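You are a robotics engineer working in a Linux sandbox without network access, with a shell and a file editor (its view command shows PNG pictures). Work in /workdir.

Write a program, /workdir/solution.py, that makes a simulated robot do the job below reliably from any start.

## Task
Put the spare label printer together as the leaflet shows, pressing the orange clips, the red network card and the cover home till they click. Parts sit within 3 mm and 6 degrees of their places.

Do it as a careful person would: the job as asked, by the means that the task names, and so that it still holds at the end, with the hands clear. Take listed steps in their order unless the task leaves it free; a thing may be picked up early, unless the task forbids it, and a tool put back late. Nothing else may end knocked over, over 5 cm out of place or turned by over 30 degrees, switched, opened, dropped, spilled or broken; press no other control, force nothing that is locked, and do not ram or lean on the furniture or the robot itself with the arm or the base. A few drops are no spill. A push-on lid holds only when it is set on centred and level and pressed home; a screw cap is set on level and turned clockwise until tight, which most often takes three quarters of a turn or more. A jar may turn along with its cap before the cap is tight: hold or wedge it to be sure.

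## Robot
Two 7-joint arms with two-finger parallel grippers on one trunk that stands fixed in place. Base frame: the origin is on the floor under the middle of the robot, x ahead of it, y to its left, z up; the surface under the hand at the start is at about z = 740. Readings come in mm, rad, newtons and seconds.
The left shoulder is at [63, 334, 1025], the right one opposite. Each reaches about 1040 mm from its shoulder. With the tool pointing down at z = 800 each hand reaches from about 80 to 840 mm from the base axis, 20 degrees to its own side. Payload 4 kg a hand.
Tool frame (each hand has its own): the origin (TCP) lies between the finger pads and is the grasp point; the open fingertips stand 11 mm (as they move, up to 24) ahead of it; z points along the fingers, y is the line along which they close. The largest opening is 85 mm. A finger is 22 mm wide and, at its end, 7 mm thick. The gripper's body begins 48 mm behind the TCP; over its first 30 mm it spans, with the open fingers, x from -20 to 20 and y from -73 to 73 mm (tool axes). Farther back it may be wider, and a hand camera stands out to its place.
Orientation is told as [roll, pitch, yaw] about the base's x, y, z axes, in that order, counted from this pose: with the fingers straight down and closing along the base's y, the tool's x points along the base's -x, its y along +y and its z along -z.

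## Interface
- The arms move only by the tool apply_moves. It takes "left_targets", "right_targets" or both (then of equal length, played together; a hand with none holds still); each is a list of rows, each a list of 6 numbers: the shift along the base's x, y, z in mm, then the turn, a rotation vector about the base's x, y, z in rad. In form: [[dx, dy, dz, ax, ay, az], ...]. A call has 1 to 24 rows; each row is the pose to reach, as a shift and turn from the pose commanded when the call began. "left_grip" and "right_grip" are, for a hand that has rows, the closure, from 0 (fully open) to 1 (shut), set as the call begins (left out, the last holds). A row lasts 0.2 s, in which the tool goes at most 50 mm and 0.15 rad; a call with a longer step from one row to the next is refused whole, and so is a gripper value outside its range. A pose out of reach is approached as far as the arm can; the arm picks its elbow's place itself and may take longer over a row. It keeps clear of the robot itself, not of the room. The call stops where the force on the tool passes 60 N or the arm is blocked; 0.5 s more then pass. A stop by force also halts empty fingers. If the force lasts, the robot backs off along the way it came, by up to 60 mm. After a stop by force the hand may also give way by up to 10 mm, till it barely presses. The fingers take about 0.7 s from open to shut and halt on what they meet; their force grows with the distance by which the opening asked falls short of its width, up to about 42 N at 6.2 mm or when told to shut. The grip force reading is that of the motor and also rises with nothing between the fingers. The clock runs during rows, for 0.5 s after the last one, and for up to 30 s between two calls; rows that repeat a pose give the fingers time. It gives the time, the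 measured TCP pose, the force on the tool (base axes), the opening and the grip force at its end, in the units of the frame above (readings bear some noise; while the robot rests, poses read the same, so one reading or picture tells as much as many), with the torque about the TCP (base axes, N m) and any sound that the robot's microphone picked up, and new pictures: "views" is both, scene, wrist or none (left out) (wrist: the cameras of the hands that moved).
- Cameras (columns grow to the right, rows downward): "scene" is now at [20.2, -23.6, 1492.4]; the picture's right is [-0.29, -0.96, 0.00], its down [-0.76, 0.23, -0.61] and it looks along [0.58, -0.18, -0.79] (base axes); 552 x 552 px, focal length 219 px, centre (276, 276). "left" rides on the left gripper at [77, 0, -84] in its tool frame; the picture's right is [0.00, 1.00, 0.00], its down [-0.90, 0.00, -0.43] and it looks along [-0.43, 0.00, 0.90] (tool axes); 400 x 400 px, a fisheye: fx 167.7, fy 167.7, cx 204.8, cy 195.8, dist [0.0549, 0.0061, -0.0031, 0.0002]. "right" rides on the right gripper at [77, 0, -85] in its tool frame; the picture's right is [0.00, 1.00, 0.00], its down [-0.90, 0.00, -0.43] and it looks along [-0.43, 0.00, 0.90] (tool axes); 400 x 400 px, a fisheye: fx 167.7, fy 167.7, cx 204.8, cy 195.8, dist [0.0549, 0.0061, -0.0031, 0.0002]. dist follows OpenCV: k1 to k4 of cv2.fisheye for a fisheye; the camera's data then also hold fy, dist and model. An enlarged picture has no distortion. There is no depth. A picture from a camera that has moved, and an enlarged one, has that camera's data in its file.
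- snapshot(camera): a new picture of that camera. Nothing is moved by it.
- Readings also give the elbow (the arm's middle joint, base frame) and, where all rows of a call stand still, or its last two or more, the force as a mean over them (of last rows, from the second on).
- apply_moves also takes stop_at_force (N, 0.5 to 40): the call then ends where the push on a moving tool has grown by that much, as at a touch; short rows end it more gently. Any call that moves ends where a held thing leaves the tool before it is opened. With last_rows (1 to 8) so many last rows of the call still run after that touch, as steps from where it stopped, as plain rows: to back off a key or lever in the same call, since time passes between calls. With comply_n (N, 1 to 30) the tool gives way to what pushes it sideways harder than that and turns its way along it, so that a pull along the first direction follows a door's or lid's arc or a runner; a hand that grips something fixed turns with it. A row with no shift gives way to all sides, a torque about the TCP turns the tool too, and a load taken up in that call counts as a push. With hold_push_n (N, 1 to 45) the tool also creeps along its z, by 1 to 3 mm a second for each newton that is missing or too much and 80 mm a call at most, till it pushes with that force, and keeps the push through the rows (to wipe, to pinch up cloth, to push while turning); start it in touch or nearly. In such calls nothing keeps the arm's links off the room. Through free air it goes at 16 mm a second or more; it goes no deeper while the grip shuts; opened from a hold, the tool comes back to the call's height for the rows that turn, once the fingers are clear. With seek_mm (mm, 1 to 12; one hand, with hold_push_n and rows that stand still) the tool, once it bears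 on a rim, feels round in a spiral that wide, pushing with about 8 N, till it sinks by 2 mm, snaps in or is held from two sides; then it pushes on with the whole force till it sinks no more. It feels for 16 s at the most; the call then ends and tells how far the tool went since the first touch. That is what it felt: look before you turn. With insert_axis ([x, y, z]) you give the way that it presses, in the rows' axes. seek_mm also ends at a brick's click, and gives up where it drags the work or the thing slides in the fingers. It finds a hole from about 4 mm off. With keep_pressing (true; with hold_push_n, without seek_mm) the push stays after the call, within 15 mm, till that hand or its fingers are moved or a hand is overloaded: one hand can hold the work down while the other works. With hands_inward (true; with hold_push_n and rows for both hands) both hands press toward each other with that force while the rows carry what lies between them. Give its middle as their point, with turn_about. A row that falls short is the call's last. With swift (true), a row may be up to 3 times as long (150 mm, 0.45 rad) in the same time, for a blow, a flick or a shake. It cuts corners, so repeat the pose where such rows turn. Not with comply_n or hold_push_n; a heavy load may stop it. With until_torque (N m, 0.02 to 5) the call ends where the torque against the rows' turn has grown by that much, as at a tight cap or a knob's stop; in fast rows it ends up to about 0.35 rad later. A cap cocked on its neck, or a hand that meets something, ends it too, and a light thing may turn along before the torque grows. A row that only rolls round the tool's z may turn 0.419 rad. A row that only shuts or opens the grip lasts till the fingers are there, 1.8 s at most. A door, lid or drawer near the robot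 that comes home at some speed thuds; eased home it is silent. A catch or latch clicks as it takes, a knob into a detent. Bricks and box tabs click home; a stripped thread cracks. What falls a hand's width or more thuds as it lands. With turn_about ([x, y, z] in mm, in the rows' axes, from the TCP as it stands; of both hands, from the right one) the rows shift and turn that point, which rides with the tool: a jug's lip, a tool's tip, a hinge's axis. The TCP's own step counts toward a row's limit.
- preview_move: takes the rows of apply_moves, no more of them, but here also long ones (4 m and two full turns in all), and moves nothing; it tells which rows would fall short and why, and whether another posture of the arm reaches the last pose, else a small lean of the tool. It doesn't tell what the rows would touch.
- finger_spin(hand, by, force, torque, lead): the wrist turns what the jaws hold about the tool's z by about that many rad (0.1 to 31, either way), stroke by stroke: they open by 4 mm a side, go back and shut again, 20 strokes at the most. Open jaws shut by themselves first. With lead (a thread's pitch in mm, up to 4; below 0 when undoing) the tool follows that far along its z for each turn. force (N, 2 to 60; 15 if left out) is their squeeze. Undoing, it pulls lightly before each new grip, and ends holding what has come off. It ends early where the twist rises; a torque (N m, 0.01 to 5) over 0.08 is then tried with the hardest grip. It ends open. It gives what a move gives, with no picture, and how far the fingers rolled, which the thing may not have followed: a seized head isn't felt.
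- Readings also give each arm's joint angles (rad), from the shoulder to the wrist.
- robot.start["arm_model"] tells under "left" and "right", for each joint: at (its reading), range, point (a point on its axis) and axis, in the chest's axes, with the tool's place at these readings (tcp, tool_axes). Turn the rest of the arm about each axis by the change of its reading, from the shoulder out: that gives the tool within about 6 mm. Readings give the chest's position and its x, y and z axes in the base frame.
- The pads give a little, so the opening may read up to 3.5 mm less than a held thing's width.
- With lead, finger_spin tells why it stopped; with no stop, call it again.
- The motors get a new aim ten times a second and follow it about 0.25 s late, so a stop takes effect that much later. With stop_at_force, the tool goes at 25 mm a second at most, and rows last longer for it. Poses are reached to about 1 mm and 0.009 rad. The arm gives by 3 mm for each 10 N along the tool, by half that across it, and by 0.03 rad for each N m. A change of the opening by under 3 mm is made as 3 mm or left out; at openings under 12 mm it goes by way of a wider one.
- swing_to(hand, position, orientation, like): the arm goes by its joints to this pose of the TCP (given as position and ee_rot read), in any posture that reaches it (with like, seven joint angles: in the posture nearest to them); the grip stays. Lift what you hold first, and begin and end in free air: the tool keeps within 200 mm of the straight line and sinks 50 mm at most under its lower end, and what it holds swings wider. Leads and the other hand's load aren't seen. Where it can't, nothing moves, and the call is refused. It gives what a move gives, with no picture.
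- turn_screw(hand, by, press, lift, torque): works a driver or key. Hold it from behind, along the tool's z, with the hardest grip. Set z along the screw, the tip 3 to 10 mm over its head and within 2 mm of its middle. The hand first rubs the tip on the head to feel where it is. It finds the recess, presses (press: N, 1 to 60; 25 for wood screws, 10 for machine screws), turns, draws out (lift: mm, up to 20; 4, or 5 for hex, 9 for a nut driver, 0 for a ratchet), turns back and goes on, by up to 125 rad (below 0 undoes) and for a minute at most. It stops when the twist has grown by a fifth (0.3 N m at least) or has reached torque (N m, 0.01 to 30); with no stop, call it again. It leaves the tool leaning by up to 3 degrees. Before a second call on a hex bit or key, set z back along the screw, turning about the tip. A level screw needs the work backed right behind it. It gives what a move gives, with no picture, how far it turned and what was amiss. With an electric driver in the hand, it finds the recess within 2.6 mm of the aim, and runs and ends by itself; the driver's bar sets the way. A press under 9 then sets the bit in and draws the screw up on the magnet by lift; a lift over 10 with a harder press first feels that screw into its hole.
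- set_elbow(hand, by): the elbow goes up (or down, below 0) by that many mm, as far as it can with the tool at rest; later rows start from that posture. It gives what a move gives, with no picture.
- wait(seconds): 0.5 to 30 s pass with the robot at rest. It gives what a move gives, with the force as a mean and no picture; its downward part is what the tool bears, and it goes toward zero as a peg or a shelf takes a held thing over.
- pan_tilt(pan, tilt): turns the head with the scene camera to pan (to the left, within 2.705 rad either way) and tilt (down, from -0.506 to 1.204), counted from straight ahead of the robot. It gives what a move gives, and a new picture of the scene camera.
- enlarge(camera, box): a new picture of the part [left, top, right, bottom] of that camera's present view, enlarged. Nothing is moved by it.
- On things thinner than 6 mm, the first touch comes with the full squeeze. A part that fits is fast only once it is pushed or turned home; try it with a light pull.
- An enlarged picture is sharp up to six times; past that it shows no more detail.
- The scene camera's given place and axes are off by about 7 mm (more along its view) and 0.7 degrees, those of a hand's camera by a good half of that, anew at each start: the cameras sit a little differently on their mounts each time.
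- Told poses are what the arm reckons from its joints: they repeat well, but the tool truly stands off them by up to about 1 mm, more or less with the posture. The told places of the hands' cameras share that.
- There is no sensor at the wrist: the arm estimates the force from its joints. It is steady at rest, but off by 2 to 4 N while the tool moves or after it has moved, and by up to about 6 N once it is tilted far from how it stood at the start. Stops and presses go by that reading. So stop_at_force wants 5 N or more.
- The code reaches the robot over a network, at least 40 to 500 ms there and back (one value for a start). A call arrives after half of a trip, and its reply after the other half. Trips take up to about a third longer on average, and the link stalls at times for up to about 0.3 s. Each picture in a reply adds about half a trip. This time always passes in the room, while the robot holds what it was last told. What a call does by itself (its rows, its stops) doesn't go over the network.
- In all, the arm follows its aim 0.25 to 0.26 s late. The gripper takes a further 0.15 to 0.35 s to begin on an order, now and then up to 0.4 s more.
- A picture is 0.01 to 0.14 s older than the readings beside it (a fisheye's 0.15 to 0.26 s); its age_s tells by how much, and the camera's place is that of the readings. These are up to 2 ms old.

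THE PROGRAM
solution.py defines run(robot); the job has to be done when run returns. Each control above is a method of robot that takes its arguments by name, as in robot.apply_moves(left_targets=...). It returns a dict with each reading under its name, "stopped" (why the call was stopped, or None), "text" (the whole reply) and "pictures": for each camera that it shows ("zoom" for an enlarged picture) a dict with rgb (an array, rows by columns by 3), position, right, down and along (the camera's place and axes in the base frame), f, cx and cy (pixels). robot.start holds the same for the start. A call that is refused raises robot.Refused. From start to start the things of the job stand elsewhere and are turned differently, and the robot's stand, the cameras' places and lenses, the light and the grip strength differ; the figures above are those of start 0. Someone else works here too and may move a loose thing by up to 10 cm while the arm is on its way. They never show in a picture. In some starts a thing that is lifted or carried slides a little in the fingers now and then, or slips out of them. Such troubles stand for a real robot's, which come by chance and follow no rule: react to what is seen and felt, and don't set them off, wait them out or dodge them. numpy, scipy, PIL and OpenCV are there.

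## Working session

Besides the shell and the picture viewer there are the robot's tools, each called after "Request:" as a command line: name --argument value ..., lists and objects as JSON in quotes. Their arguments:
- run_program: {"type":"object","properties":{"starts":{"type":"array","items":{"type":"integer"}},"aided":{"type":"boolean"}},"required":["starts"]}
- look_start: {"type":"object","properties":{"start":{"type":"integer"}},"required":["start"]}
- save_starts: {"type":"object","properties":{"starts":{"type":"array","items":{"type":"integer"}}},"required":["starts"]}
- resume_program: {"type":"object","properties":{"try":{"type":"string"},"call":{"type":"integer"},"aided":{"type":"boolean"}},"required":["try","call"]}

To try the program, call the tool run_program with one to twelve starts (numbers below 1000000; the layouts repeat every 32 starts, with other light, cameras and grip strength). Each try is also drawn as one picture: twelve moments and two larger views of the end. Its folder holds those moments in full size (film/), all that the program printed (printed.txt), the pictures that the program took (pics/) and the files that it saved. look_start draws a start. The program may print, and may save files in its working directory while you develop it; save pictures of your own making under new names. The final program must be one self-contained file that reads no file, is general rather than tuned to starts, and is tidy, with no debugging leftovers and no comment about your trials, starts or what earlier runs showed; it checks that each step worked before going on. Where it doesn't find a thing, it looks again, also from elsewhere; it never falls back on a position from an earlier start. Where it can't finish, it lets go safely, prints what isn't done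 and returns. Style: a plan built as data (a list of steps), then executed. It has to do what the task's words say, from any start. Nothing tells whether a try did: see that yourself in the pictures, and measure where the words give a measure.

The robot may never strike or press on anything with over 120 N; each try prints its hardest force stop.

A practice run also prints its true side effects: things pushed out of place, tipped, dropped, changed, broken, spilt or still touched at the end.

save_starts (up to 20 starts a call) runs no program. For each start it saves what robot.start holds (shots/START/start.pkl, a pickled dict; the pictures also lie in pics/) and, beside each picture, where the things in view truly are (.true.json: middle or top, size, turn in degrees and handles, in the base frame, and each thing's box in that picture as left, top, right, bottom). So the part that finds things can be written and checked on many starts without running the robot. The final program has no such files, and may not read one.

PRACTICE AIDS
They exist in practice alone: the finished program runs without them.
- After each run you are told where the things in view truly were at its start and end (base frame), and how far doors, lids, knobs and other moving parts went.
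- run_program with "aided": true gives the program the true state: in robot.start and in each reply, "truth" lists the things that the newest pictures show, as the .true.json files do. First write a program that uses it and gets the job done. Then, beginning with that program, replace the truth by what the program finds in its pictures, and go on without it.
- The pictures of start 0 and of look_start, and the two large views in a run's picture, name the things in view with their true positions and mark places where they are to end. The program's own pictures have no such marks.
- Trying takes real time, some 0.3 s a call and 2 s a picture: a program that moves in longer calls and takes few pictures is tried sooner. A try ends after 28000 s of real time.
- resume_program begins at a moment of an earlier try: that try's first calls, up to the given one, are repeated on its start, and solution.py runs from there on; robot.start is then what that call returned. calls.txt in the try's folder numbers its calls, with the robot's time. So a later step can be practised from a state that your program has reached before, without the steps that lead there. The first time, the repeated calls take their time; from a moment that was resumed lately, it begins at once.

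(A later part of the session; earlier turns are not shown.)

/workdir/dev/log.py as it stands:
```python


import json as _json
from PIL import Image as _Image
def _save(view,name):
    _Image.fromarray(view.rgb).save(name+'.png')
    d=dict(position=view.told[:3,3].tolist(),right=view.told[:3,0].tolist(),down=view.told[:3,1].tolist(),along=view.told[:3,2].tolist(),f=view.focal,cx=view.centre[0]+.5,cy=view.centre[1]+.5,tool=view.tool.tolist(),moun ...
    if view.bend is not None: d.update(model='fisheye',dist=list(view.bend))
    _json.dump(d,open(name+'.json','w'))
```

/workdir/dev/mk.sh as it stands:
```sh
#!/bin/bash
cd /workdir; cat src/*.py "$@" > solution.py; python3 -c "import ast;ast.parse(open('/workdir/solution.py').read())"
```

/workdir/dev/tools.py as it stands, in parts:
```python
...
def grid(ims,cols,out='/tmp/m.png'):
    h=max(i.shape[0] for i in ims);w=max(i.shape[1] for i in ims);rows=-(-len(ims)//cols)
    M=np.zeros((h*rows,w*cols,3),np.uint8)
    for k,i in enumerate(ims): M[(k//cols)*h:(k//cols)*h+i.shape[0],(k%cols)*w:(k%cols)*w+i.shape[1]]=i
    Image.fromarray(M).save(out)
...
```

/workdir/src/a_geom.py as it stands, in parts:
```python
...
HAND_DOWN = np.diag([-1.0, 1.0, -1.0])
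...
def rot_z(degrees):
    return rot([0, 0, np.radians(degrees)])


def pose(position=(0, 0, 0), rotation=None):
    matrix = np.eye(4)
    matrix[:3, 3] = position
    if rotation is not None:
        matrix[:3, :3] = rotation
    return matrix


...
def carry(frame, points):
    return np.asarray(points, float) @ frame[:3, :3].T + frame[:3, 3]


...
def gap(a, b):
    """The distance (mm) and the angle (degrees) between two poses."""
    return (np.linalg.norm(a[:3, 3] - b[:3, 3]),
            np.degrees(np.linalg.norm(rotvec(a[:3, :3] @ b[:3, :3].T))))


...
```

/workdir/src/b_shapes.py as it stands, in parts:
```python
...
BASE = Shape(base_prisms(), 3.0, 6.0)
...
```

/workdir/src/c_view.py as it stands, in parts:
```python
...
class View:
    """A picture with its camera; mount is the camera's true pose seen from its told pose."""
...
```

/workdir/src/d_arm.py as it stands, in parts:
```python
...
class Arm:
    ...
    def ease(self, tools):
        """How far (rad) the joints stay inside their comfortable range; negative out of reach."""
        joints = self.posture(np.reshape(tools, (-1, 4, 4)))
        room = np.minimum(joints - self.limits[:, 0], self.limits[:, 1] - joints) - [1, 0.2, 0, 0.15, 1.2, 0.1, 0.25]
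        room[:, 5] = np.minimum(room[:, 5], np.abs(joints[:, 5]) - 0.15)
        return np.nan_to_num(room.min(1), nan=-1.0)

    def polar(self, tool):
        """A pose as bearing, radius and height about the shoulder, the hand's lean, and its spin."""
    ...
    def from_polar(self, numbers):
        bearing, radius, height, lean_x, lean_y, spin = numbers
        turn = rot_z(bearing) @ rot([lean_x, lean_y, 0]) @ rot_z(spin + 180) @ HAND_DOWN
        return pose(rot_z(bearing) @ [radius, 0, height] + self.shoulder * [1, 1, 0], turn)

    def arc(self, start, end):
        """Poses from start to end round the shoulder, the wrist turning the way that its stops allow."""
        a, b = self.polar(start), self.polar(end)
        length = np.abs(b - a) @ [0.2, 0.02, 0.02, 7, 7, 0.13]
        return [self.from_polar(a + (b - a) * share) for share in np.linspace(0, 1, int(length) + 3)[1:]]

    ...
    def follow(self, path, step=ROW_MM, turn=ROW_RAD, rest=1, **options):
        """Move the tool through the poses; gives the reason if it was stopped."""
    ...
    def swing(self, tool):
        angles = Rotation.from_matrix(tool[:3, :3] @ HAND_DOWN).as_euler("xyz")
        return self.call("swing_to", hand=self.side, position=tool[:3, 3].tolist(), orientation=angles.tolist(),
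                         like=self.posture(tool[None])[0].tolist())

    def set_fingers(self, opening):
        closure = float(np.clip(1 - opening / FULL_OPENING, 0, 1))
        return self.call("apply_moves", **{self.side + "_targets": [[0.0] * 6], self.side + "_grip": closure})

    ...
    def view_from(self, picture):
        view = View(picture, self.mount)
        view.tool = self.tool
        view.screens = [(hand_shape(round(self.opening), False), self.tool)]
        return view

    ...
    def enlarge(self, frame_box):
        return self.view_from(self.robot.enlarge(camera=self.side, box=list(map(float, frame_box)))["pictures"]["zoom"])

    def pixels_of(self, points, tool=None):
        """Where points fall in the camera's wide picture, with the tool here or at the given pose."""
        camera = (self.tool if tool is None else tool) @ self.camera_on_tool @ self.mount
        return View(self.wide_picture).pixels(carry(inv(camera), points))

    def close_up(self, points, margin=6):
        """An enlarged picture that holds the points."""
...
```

View /tmp/m.png

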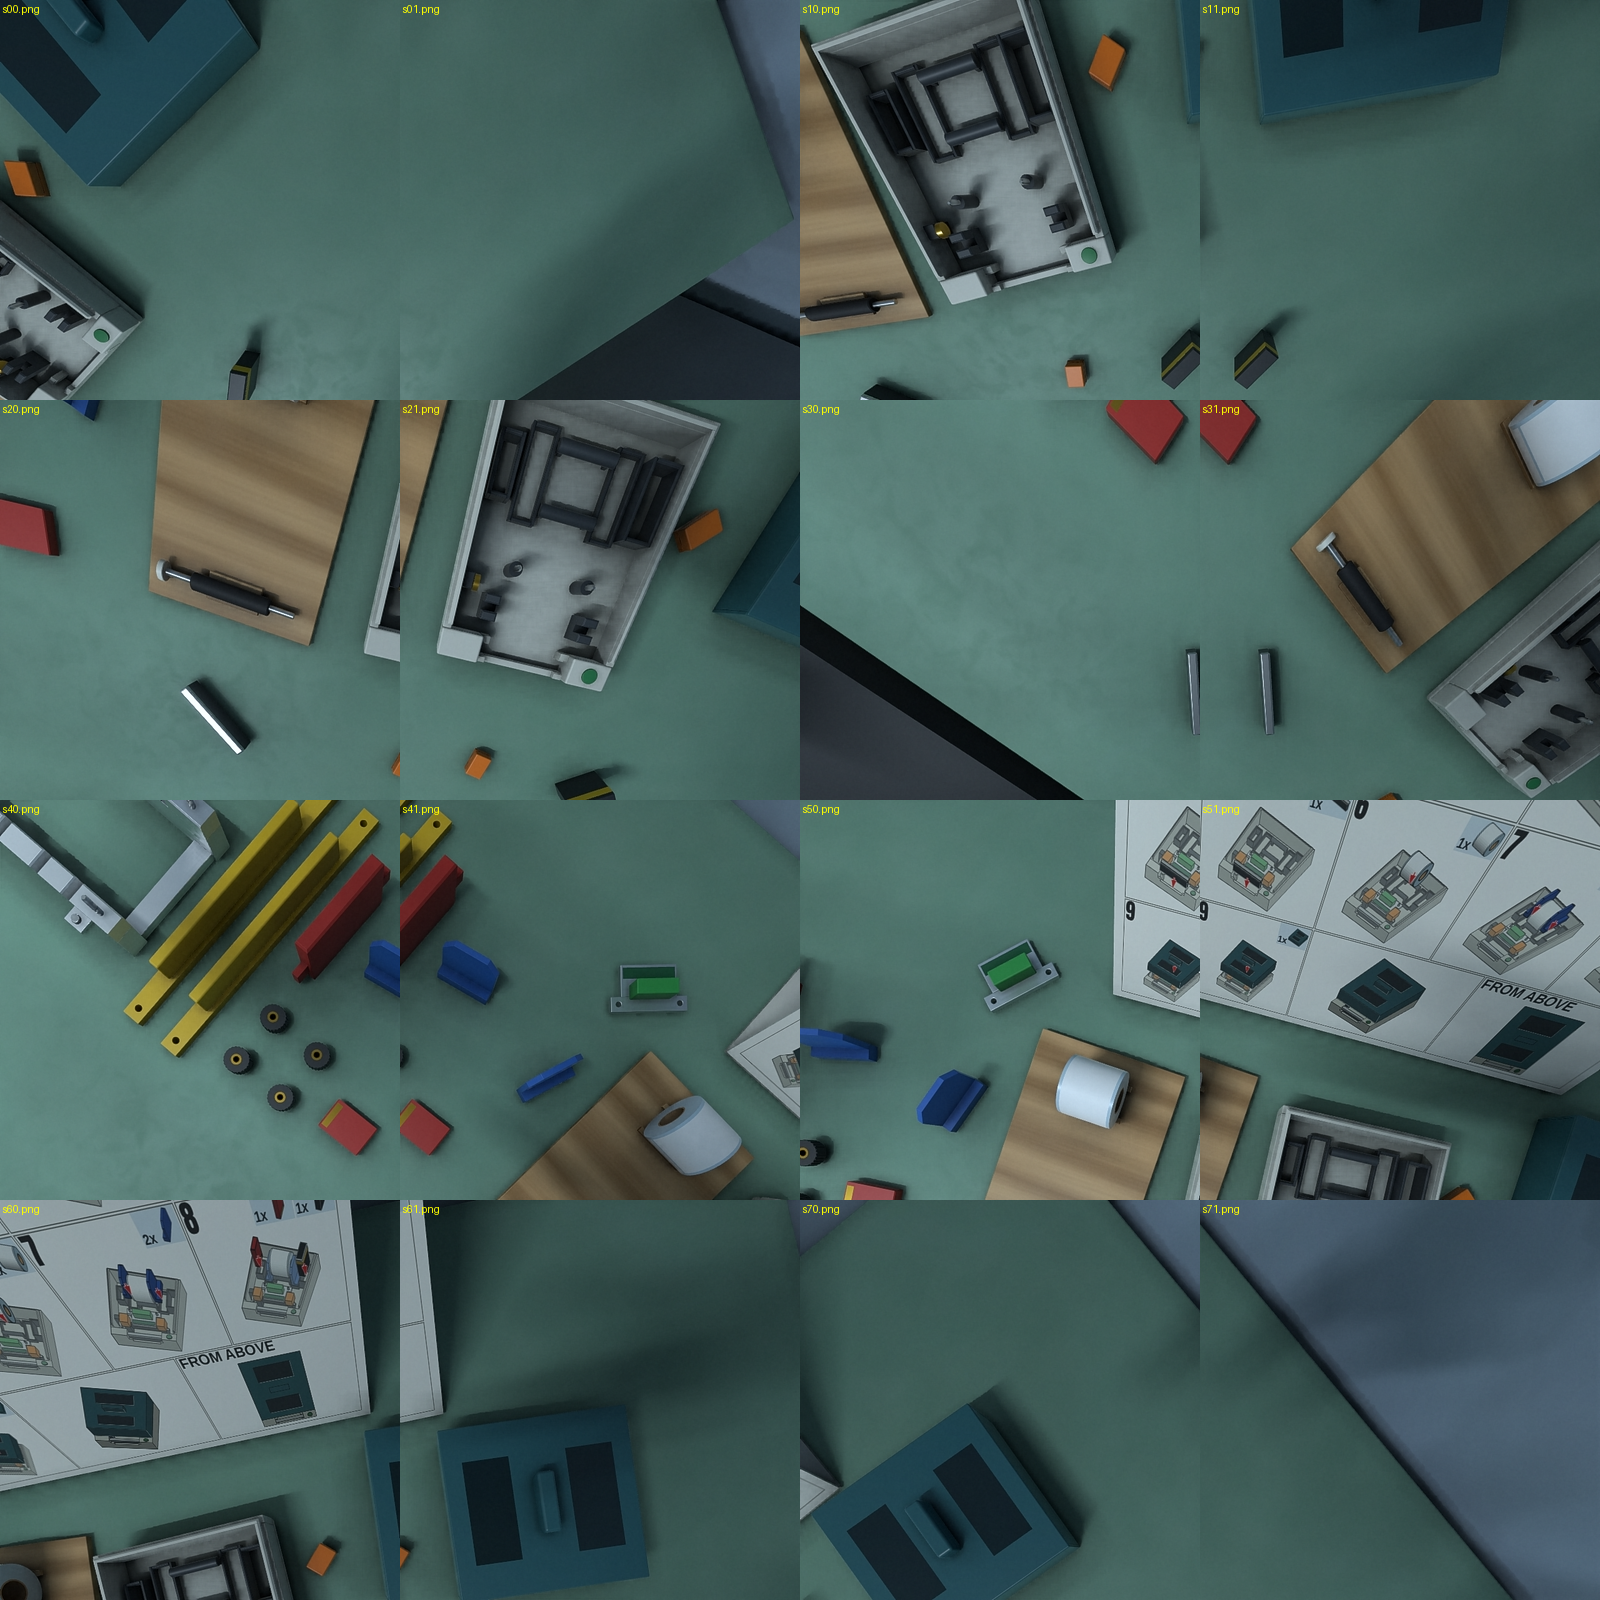

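View /workdir/start0/pics/000_scene.png

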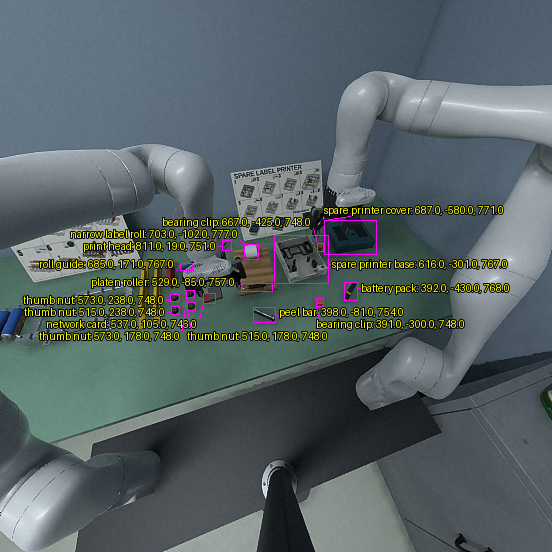

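```bash
cd /workdir && cat > /tmp/cov.py <<'EOF'
exec(open('dev/tools.py').read())
import pickle
class Rb: pass
rb=Rb(); rb.start=pickle.load(open('shots/0/start.pkl','rb'))
R=Arm(rb,'right')
def zoomview(T,bx):
    cam=T@R.camera_on_tool
    W=View(R.wide_picture); W.told=cam
    return W,bx
def cover(poses,boxes):
    xs=np.arange(200,1000,5.);ys=np.arange(-900,400,5.)
    X,Y=np.meshgrid(xs,ys,indexing='ij'); n=np.zeros(X.shape)
    for p in poses:
        T=R.from_polar(p); print(p,R.ease(T).round(2),T[:3,3].round())
        any_=np.zeros(X.shape,bool)
        for bx in boxes:
            ok=np.ones(X.shape,bool)
            for z in (740,795):
              for dx,dy in((25,0),(-25,0),(0,25),(0,-25)):
                px=R.pixels_of(np.stack([X+dx,Y+dy,0*X+z],-1),T)
                ok&=(px[...,0]>bx[0])&(px[...,0]<bx[2])&(px[...,1]>bx[1])&(px[...,1]<bx[3])
            any_|=ok
        n+=any_
    im=np.zeros(X.shape+(3,),np.uint8); im[:]=np.array([(0,0,0),(90,90,90),(150,150,150),(200,200,200),(255,255,255)])[np.minimum(n,4).astype(int)]
    im=cv2.resize(im[::-1,::-1],None,fx=3,fy=3,interpolation=0)
    for s in range(16):
        seen={}
        for f in glob.glob(f'shots/{s}/pics/*.true.json'):
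            for t in json.load(open(f))['things']: seen[tuple(t['centre'])]=t
        for c,t in seen.items():
            if any(k in t['name'] for k in('clip','card','head','bar','guide','batt','cover','roll')) and 'side' not in t['name']:
                cv2.circle(im,(int((400-c[1])/5*3),int((1000-c[0])/5*3)),3,(255,0,0) if 'cover' not in t['name'] else (0,200,255),-1)
    return im
a=cover([(b,443,1035,0,0,0) for b in(-40,-13,14,41)]+[(b,586,1010,0,-0.44,0) for b in(41,14,-13,-40)],((85,75,215,215),(195,75,325,215)))
b=cover([(b,350,1035,0,0,0) for b in(-42,-8,26,56)]+[(b,560,1030,0,-0.3,0) for b in(42,24,6,-14,-34)],((75,70,220,215),(190,70,335,215)))
grid([a,b],2)
EOF
python3 /tmp/cov.py
```

```text
(-40, 443, 1035, 0, 0, 0) [0.62] [ 400. -615. 1035.]
(-13, 443, 1035, 0, 0, 0) [0.62] [ 492. -429. 1035.]
(14, 443, 1035, 0, 0, 0) [0.62] [ 490. -223. 1035.]
(41, 443, 1035, 0, 0, 0) [0.62] [ 395.  -39. 1035.]
(41, 586, 1010, 0, -0.44, 0) [0.58] [ 502.   55. 1010.]
(14, 586, 1010, 0, -0.44, 0) [0.58] [ 629. -188. 1010.]
(-13, 586, 1010, 0, -0.44, 0) [0.58] [ 631. -462. 1010.]
(-40, 586, 1010, 0, -0.44, 0) [0.58] [ 509. -706. 1010.]
(-42, 350, 1035, 0, 0, 0) [0.62] [ 320. -564. 1035.]
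(-8, 350, 1035, 0, 0, 0) [0.62] [ 407. -379. 1035.]
(26, 350, 1035, 0, 0, 0) [0.62] [ 375. -176. 1035.]
(56, 350, 1035, 0, 0, 0) [0.62] [ 256.  -40. 1035.]
(42, 560, 1030, 0, -0.3, 0) [0.84] [ 476.   45. 1030.]
(24, 560, 1030, 0, -0.3, 0) [0.84] [ 572. -102. 1030.]
(6, 560, 1030, 0, -0.3, 0) [0.84] [ 617. -271. 1030.]
(-14, 560, 1030, 0, -0.3, 0) [0.84] [ 604. -465. 1030.]
(-34, 560, 1030, 0, -0.3, 0) [0.84] [ 524. -643. 1030.]
```

View /tmp/m.png

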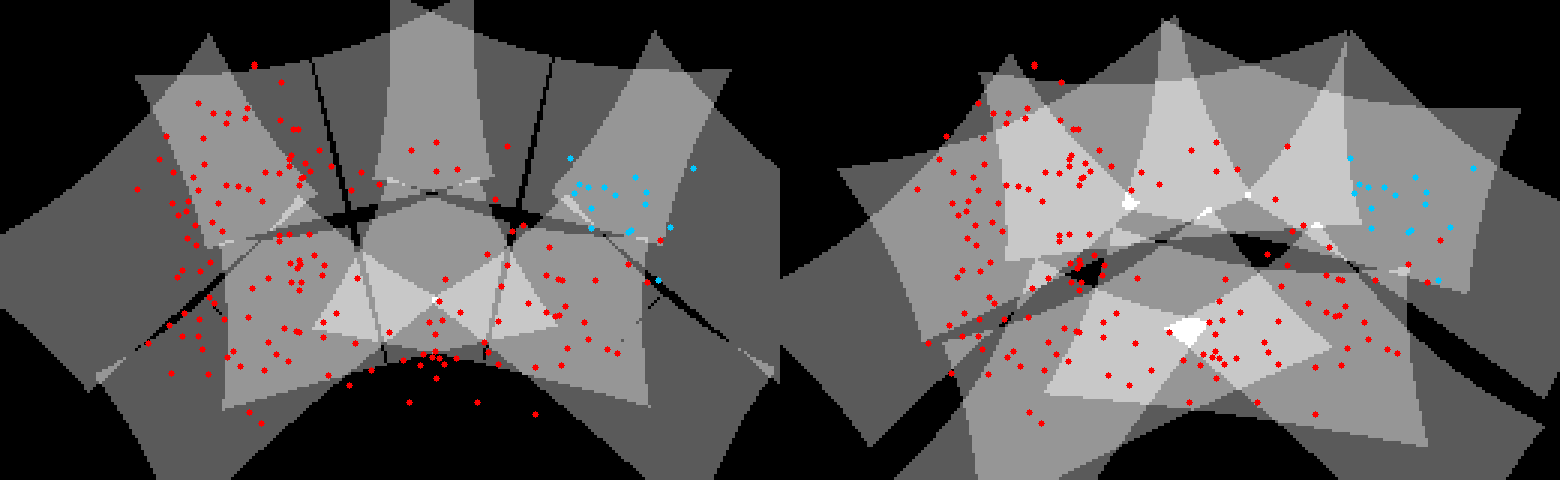

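```bash
cd /workdir && python3 - <<'EOF'
s=open('/tmp/cov.py').read()
s=s[:s.index('a=cover')].replace("; print(p,R.ease(T).round(2),T[:3,3].round())","; print(p,R.ease(T).round(2),T[:3,3].round()) if R.ease(T)[0]<0.3 else 0")
s+='''
a=cover([(b,310,1035,0,0,0) for b in(-45,-10,25,60)]+[(b,470,1035,0,0,0) for b in(52,29,6,-17,-40)]+[(b,600,1020,0,-0.42,0) for b in(-32,-8,14,29,44)],((80,75,220,215),(190,75,330,215)))
grid([a],1)
import collections
far=collections.defaultdict(list)
for s in range(16):
    seen={}
    for f in glob.glob(f'shots/{s}/pics/*.true.json'):
        for t in json.load(open(f))['things']: seen[tuple(t['centre'])]=t
    for c,t in seen.items(): far[t['name']].append((round(np.hypot(c[0]-60,c[1]+330)),t['foot_top_z'][0]))
for k,v in far.items(): print(k,len(v),sorted(x[0] for x in v)[-4:],min(x[0] for x in v),set(x[1] for x in v))
'''
exec(s)
EOF
```

```text
spare printer base 16 [599, 609, 613, 632] 454 {740.0}
platen roller 16 [556, 558, 589, 602] 495 {747.0}
print head 16 [700, 714, 828, 886] 310 {739.0, 740.0, 748.0}
peel bar 16 [607, 629, 685, 733] 274 {740.0}
narrow label roll 16 [718, 724, 761, 764] 664 {748.0}
roll guide 32 [811, 823, 839, 884] 364 {740.0}
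battery pack 16 [559, 654, 702, 706] 278 {740.0}
bearing clip 32 [591, 614, 659, 690] 298 {740.0}
network card 16 [819, 843, 845, 865] 332 {740.0}
spare printer cover 16 [710, 711, 723, 784] 598 {740.0}
thumb nut 52 [794, 796, 800, 836] 611 {740.0}
parts board 9 [628, 633, 637, 645] 591 {740.0}
```

View /tmp/m.png

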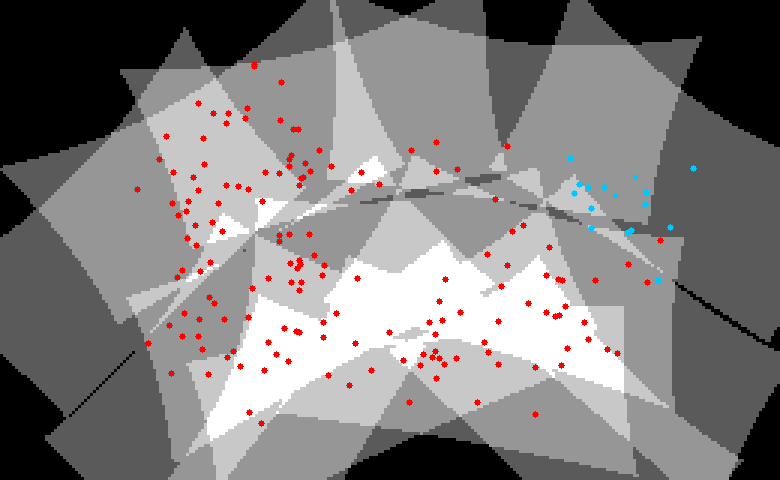

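```bash
cd /workdir && cat > dev/e7.py <<'EOF'
def run(robot):
    L,R=Arm(robot,'left'),Arm(robot,'right')
    truth={}
    def note(r):
        t=r.get('truth'); t=t['things'] if isinstance(t,dict) else t
        for x in t or []: truth[(x['name'],tuple(x['centre']))]=x
    def shot(A,b,name):
        r=robot.enlarge(camera=A.side,box=list(map(float,b))); note(r); _save(A.view_from(r['pictures']['zoom']),name)
    note(robot.start)
    L.swing(L.from_polar([10,380,1050,0,0,0]))
    for j,b in enumerate(((100,215,170,285),(240,215,310,285))): shot(L,b,f'l{j}')
    poses=[(b,315,1035,0,0,0) for b in(-45,-10,25,60)]+[(b,495,1035,0,0,0) for b in(51,28,5,-18,-41)]+[(b,595,1020,0,-0.42,0) for b in(-32,-8,14,29,44)]
    for i,p in enumerate(poses):
        T=R.from_polar(p)
        s=R.swing(T) if i==0 else R.follow(R.arc(R.tool,T))
        if s or gap(R.tool,T)[0]>3: print(i,s,gap(R.tool,T))
        for j,b in enumerate(((80,75,220,215),(190,75,330,215))): shot(R,b,f's{i:02d}{j}')
        if i in(0,2):
            for j,b in enumerate(((100,215,170,285),(240,215,310,285))): shot(R,b,f'f{i}{j}')
    b=next(x for x in truth.values() if x['name']=='spare printer base'); c=np.array(b['centre']); 
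    B=pose([c[0],c[1],740],rot_z(b['yaw']))
    for i,spin in enumerate((-135,-45,45,135)):
        p=R.polar(pose([c[0],c[1],900],HAND_DOWN)); p[5]=spin; T=R.from_polar(p); T=T@pose([-20,0,0])
        s=R.follow(R.arc(R.tool,T))
        if s or gap(R.tool,T)[0]>3: print(i,s,gap(R.tool,T))
        _save(R.close_up(carry(B,BASE.corners),0),f'b{i}')
    R.follow(R.arc(R.tool,R.from_polar((0,315,1000,0,0,0))))
    for o in (50,20):
        R.set_fingers(o); print(R.opening,R.reading['t'])
        shot(R,(145,195,265,315),f'g{o}')
    _json.dump(list(truth.values()),open('truth.json','w'))
EOF
dev/mk.sh dev/log.py dev/e7.py
```

```text
(no output)
```

Request:
run_program --starts '[0,1,2,3]' --aided true

```text
start 0: the program ran to its end; ended at 101 s after 64 calls; force stops 0; side effects: none; picture: runs/012_start0/film.png
truly, at the start (base frame, mm): spare printer base middle [616.0, -301.0, 767.0], turned -89.0 degrees; platen roller middle [529.0, -85.0, 757.0], turned -5.0 degrees; print head middle [811.0, 19.0, 751.0], turned 132.0 degrees; peel bar middle [398.0, -81.0, 754.0], turned 47.0 degrees; narrow label roll middle [703.0, -102.0, 777.0], turned -5.0 degrees; roll guide middle [661.0, 36.0, 767.0], turned -111.0 degrees; roll guide middle [685.0, 171.0, 767.0], turned -169.0 degrees; battery pack middle [392.0, -430.0, 768.0], turned 36.0 degrees; bearing clip middle [391.0, -300.0, 748.0], turned -101.0 degrees; bearing clip middle [667.0, -425.0, 748.0], turned -133.0 degrees; network card middle [537.0, 105.0, 746.0], turned 92.0 degrees; spare printer cover middle [687.0, -580.0, 771.0], turned 175.0 degrees; thumb nut middle [515.0, 178.0, 748.0], turned 90.0 degrees; thumb nut middle [573.0, 178.0, 748.0], turned 90.0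 degrees; thumb nut middle [515.0, 238.0, 748.0], turned 90.0 degrees; thumb nut middle [573.0, 238.0, 748.0], turned 90.0 degrees
truly, at the end (base frame, mm): spare printer base middle [616.0, -301.0, 767.0], turned -89.0 degrees; platen roller middle [529.0, -85.0, 757.0], turned -5.0 degrees; print head middle [811.0, 19.0, 751.0], turned 132.0 degrees; peel bar middle [398.0, -81.0, 754.0], turned 47.0 degrees; narrow label roll middle [703.0, -102.0, 777.0], turned -5.0 degrees; roll guide middle [661.0, 36.0, 767.0], turned -111.0 degrees; roll guide middle [685.0, 171.0, 767.0], turned -169.0 degrees; battery pack middle [392.0, -430.0, 768.0], turned 36.0 degrees; bearing clip middle [391.0, -300.0, 748.0], turned -101.0 degrees; bearing clip middle [667.0, -425.0, 748.0], turned -133.0 degrees; network card middle [537.0, 105.0, 746.0], turned 92.0 degrees; spare printer cover middle [687.0, -580.0, 771.0], turned 175.0 degrees; thumb nut middle [515.0, 238.0, 748.0], turned 90.0 degrees; guide rail middle [640.0, 355.0, 756.0], turned 0.0 degrees; thumb nut middle [573.0, 238.0, 748.0], turned 90.0 degrees; guide rail middle [640.0, 303.0, 756.0], turned 0.0 degrees
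50.5 98.0
20.5 100.0

start 1: the program ran to its end; ended at 79 s after 64 calls; force stops 0; side effects: none; picture: runs/012_start1/film.png
truly, at the start (base frame, mm): spare printer base middle [654.0, -310.0, 767.0], turned -104.0 degrees; platen roller middle [566.0, -99.0, 757.0], turned 6.0 degrees; print head middle [392.0, -341.0, 751.0], turned -39.0 degrees; peel bar middle [467.0, 26.0, 754.0], turned -89.0 degrees; narrow label roll middle [741.0, -85.0, 777.0], turned 6.0 degrees; roll guide middle [647.0, 89.0, 767.0], turned -128.0 degrees; roll guide middle [409.0, -61.0, 767.0], turned -138.0 degrees; battery pack middle [489.0, -542.0, 768.0], turned -132.0 degrees; bearing clip middle [497.0, -332.0, 748.0], turned -178.0 degrees; bearing clip middle [614.0, -454.0, 748.0], turned 16.0 degrees; network card middle [457.0, 118.0, 746.0], turned -134.0 degrees; spare printer cover middle [704.0, -659.0, 771.0], turned 96.0 degrees; thumb nut middle [515.0, 178.0, 748.0], turned 90.0 degrees; thumb nut middle [573.0, 178.0, 748.0], turned 90.0 degrees; thumb nut middle [515.0, 238.0, 748.0], turned 90.0 degrees
truly, at the end (base frame, mm): spare printer base middle [654.0, -310.0, 767.0], turned -104.0 degrees; platen roller middle [566.0, -99.0, 757.0], turned 6.0 degrees; print head middle [392.0, -341.0, 751.0], turned -39.0 degrees; peel bar middle [467.0, 26.0, 754.0], turned -89.0 degrees; narrow label roll middle [741.0, -85.0, 777.0], turned 6.0 degrees; roll guide middle [647.0, 89.0, 767.0], turned -128.0 degrees; roll guide middle [409.0, -61.0, 767.0], turned -138.0 degrees; battery pack middle [489.0, -542.0, 768.0], turned -132.0 degrees; bearing clip middle [497.0, -332.0, 748.0], turned -178.0 degrees; bearing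 clip middle [614.0, -454.0, 748.0], turned 16.0 degrees; network card middle [457.0, 118.0, 746.0], turned -134.0 degrees; spare printer cover middle [704.0, -659.0, 771.0], turned 96.0 degrees; thumb nut middle [515.0, 238.0, 748.0], turned 90.0 degrees; guide rail middle [640.0, 355.0, 756.0], turned 0.0 degrees; thumb nut middle [573.0, 238.0, 748.0], turned 90.0 degrees; guide rail middle [640.0, 303.0, 756.0], turned 0.0 degrees
50.4 77.5
20.5 79.3

start 2: the program ran to its end; ended at 108 s after 64 calls; force stops 0; side effects: none; picture: runs/012_start2/film.png
truly, at the start (base frame, mm): spare printer base middle [602.0, -287.0, 767.0], turned -91.0 degrees; platen roller middle [516.0, -99.0, 757.0], turned 1.0 degrees; print head middle [414.0, -326.0, 751.0], turned 7.0 degrees; peel bar middle [430.0, -48.0, 754.0], turned 29.0 degrees; narrow label roll middle [691.0, -99.0, 777.0], turned 1.0 degrees; roll guide middle [376.0, 52.0, 767.0], turned -48.0 degrees; roll guide middle [819.0, -12.0, 767.0], turned -174.0 degrees; battery pack middle [756.0, -446.0, 768.0], turned 106.0 degrees; bearing clip middle [749.0, -286.0, 748.0], turned 157.0 degrees; bearing clip middle [576.0, -412.0, 748.0], turned 72.0 degrees; network card middle [726.0, 59.0, 746.0], turned 106.0 degrees; spare printer cover middle [612.0, -648.0, 771.0], turned -146.0 degrees; thumb nut middle [515.0, 178.0, 748.0], turned 90.0 degrees; thumb nut middle [573.0, 178.0, 748.0], turned 90.0 degrees; thumb nut middle [515.0, 238.0, 748.0], turned 90.0 degrees; parts board middle [617.0, -100.0, 746.0], turned -89.0 degrees
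truly, at the end (base frame, mm): spare printer base middle [602.0, -287.0, 767.0], turned -91.0 degrees; platen roller middle [516.0, -99.0, 757.0], turned 1.0 degrees; print head middle [414.0, -326.0, 751.0], turned 7.0 degrees; peel bar middle [430.0, -48.0, 754.0], turned 29.0 degrees; narrow label roll middle [691.0, -99.0, 777.0], turned 1.0 degrees; roll guide middle [376.0, 52.0, 767.0], turned -48.0 degrees; roll guide middle [819.0, -12.0, 767.0], turned -174.0 degrees; battery pack middle [756.0, -446.0, 768.0], turned 106.0 degrees; bearing clip middle [749.0, -286.0, 748.0], turned 157.0 degrees; bearing clip middle [576.0, -412.0, 748.0], turned 72.0 degrees; network card middle [726.0, 59.0, 746.0], turned 106.0 degrees; spare printer cover middle [612.0, -648.0, 771.0], turned -146.0 degrees; thumb nut middle [515.0, 238.0, 748.0], turned 90.0 degrees; guide rail middle [640.0, 355.0, 756.0], turned 0.0 degrees; thumb nut middle [573.0, 238.0, 748.0], turned 90.0 degrees; guide rail middle [640.0, 303.0, 756.0], turned 0.0 degrees
50.5 104.6
20.5 106.9

start 3: the program ran to its end; ended at 81 s after 64 calls; force stops 0; side effects: none; picture: runs/012_start3/film.png
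truly, at the start (base frame, mm): spare printer base middle [639.0, -377.0, 767.0], turned -92.0 degrees; platen roller middle [561.0, -84.0, 757.0], turned -22.0 degrees; print head middle [713.0, -42.0, 757.0], turned -115.0 degrees; peel bar middle [466.0, -337.0, 754.0], turned -27.0 degrees; narrow label roll middle [723.0, -152.0, 777.0], turned -22.0 degrees; roll guide middle [661.0, 112.0, 767.0], turned -111.0 degrees; roll guide middle [414.0, 11.0, 767.0], turned 12.0 degrees; battery pack middle [599.0, -701.0, 768.0], turned -166.0 degrees; bearing clip middle [530.0, -679.0, 748.0], turned 47.0 degrees; bearing clip middle [535.0, -531.0, 748.0], turned -108.0 degrees; network card middle [547.0, 66.0, 746.0], turned 118.0 degrees; spare printer cover middle [692.0, -565.0, 771.0], turned -91.0 degrees; thumb nut middle [515.0, 128.0, 748.0], turned 90.0 degrees; parts board middle [653.0, -124.0, 746.0], turned -112.0 degrees; thumb nut middle [573.0, 128.0, 748.0], turned 90.0 degrees; thumb nut middle [515.0, 188.0, 748.0], turned 90.0 degrees
truly, at the end (base frame, mm): spare printer base middle [639.0, -377.0, 767.0], turned -92.0 degrees; platen roller middle [561.0, -84.0, 757.0], turned -22.0 degrees; print head middle [713.0, -42.0, 757.0], turned -115.0 degrees; peel bar middle [466.0, -337.0, 754.0], turned -27.0 degrees; narrow label roll middle [723.0, -152.0, 777.0], turned -22.0 degrees; roll guide middle [661.0, 112.0, 767.0], turned -111.0 degrees; roll guide middle [414.0, 11.0, 767.0], turned 12.0 degrees; battery pack middle [599.0, -701.0, 768.0], turned -166.0 degrees; bearing clip middle [530.0, -679.0, 748.0], turned 47.0 degrees; bearing clip middle [535.0, -531.0, 748.0], turned -108.0 degrees; network card middle [547.0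, 66.0, 746.0], turned 118.0 degrees; spare printer cover middle [692.0, -565.0, 771.0], turned -91.0 degrees; guide rail middle [640.0, 305.0, 756.0], turned 0.0 degrees; thumb nut middle [515.0, 188.0, 748.0], turned 90.0 degrees; guide rail middle [640.0, 253.0, 756.0], turned 0.0 degrees; thumb nut middle [573.0, 188.0, 748.0], turned 90.0 degrees
49.9 79.6
20.0 81.1
```

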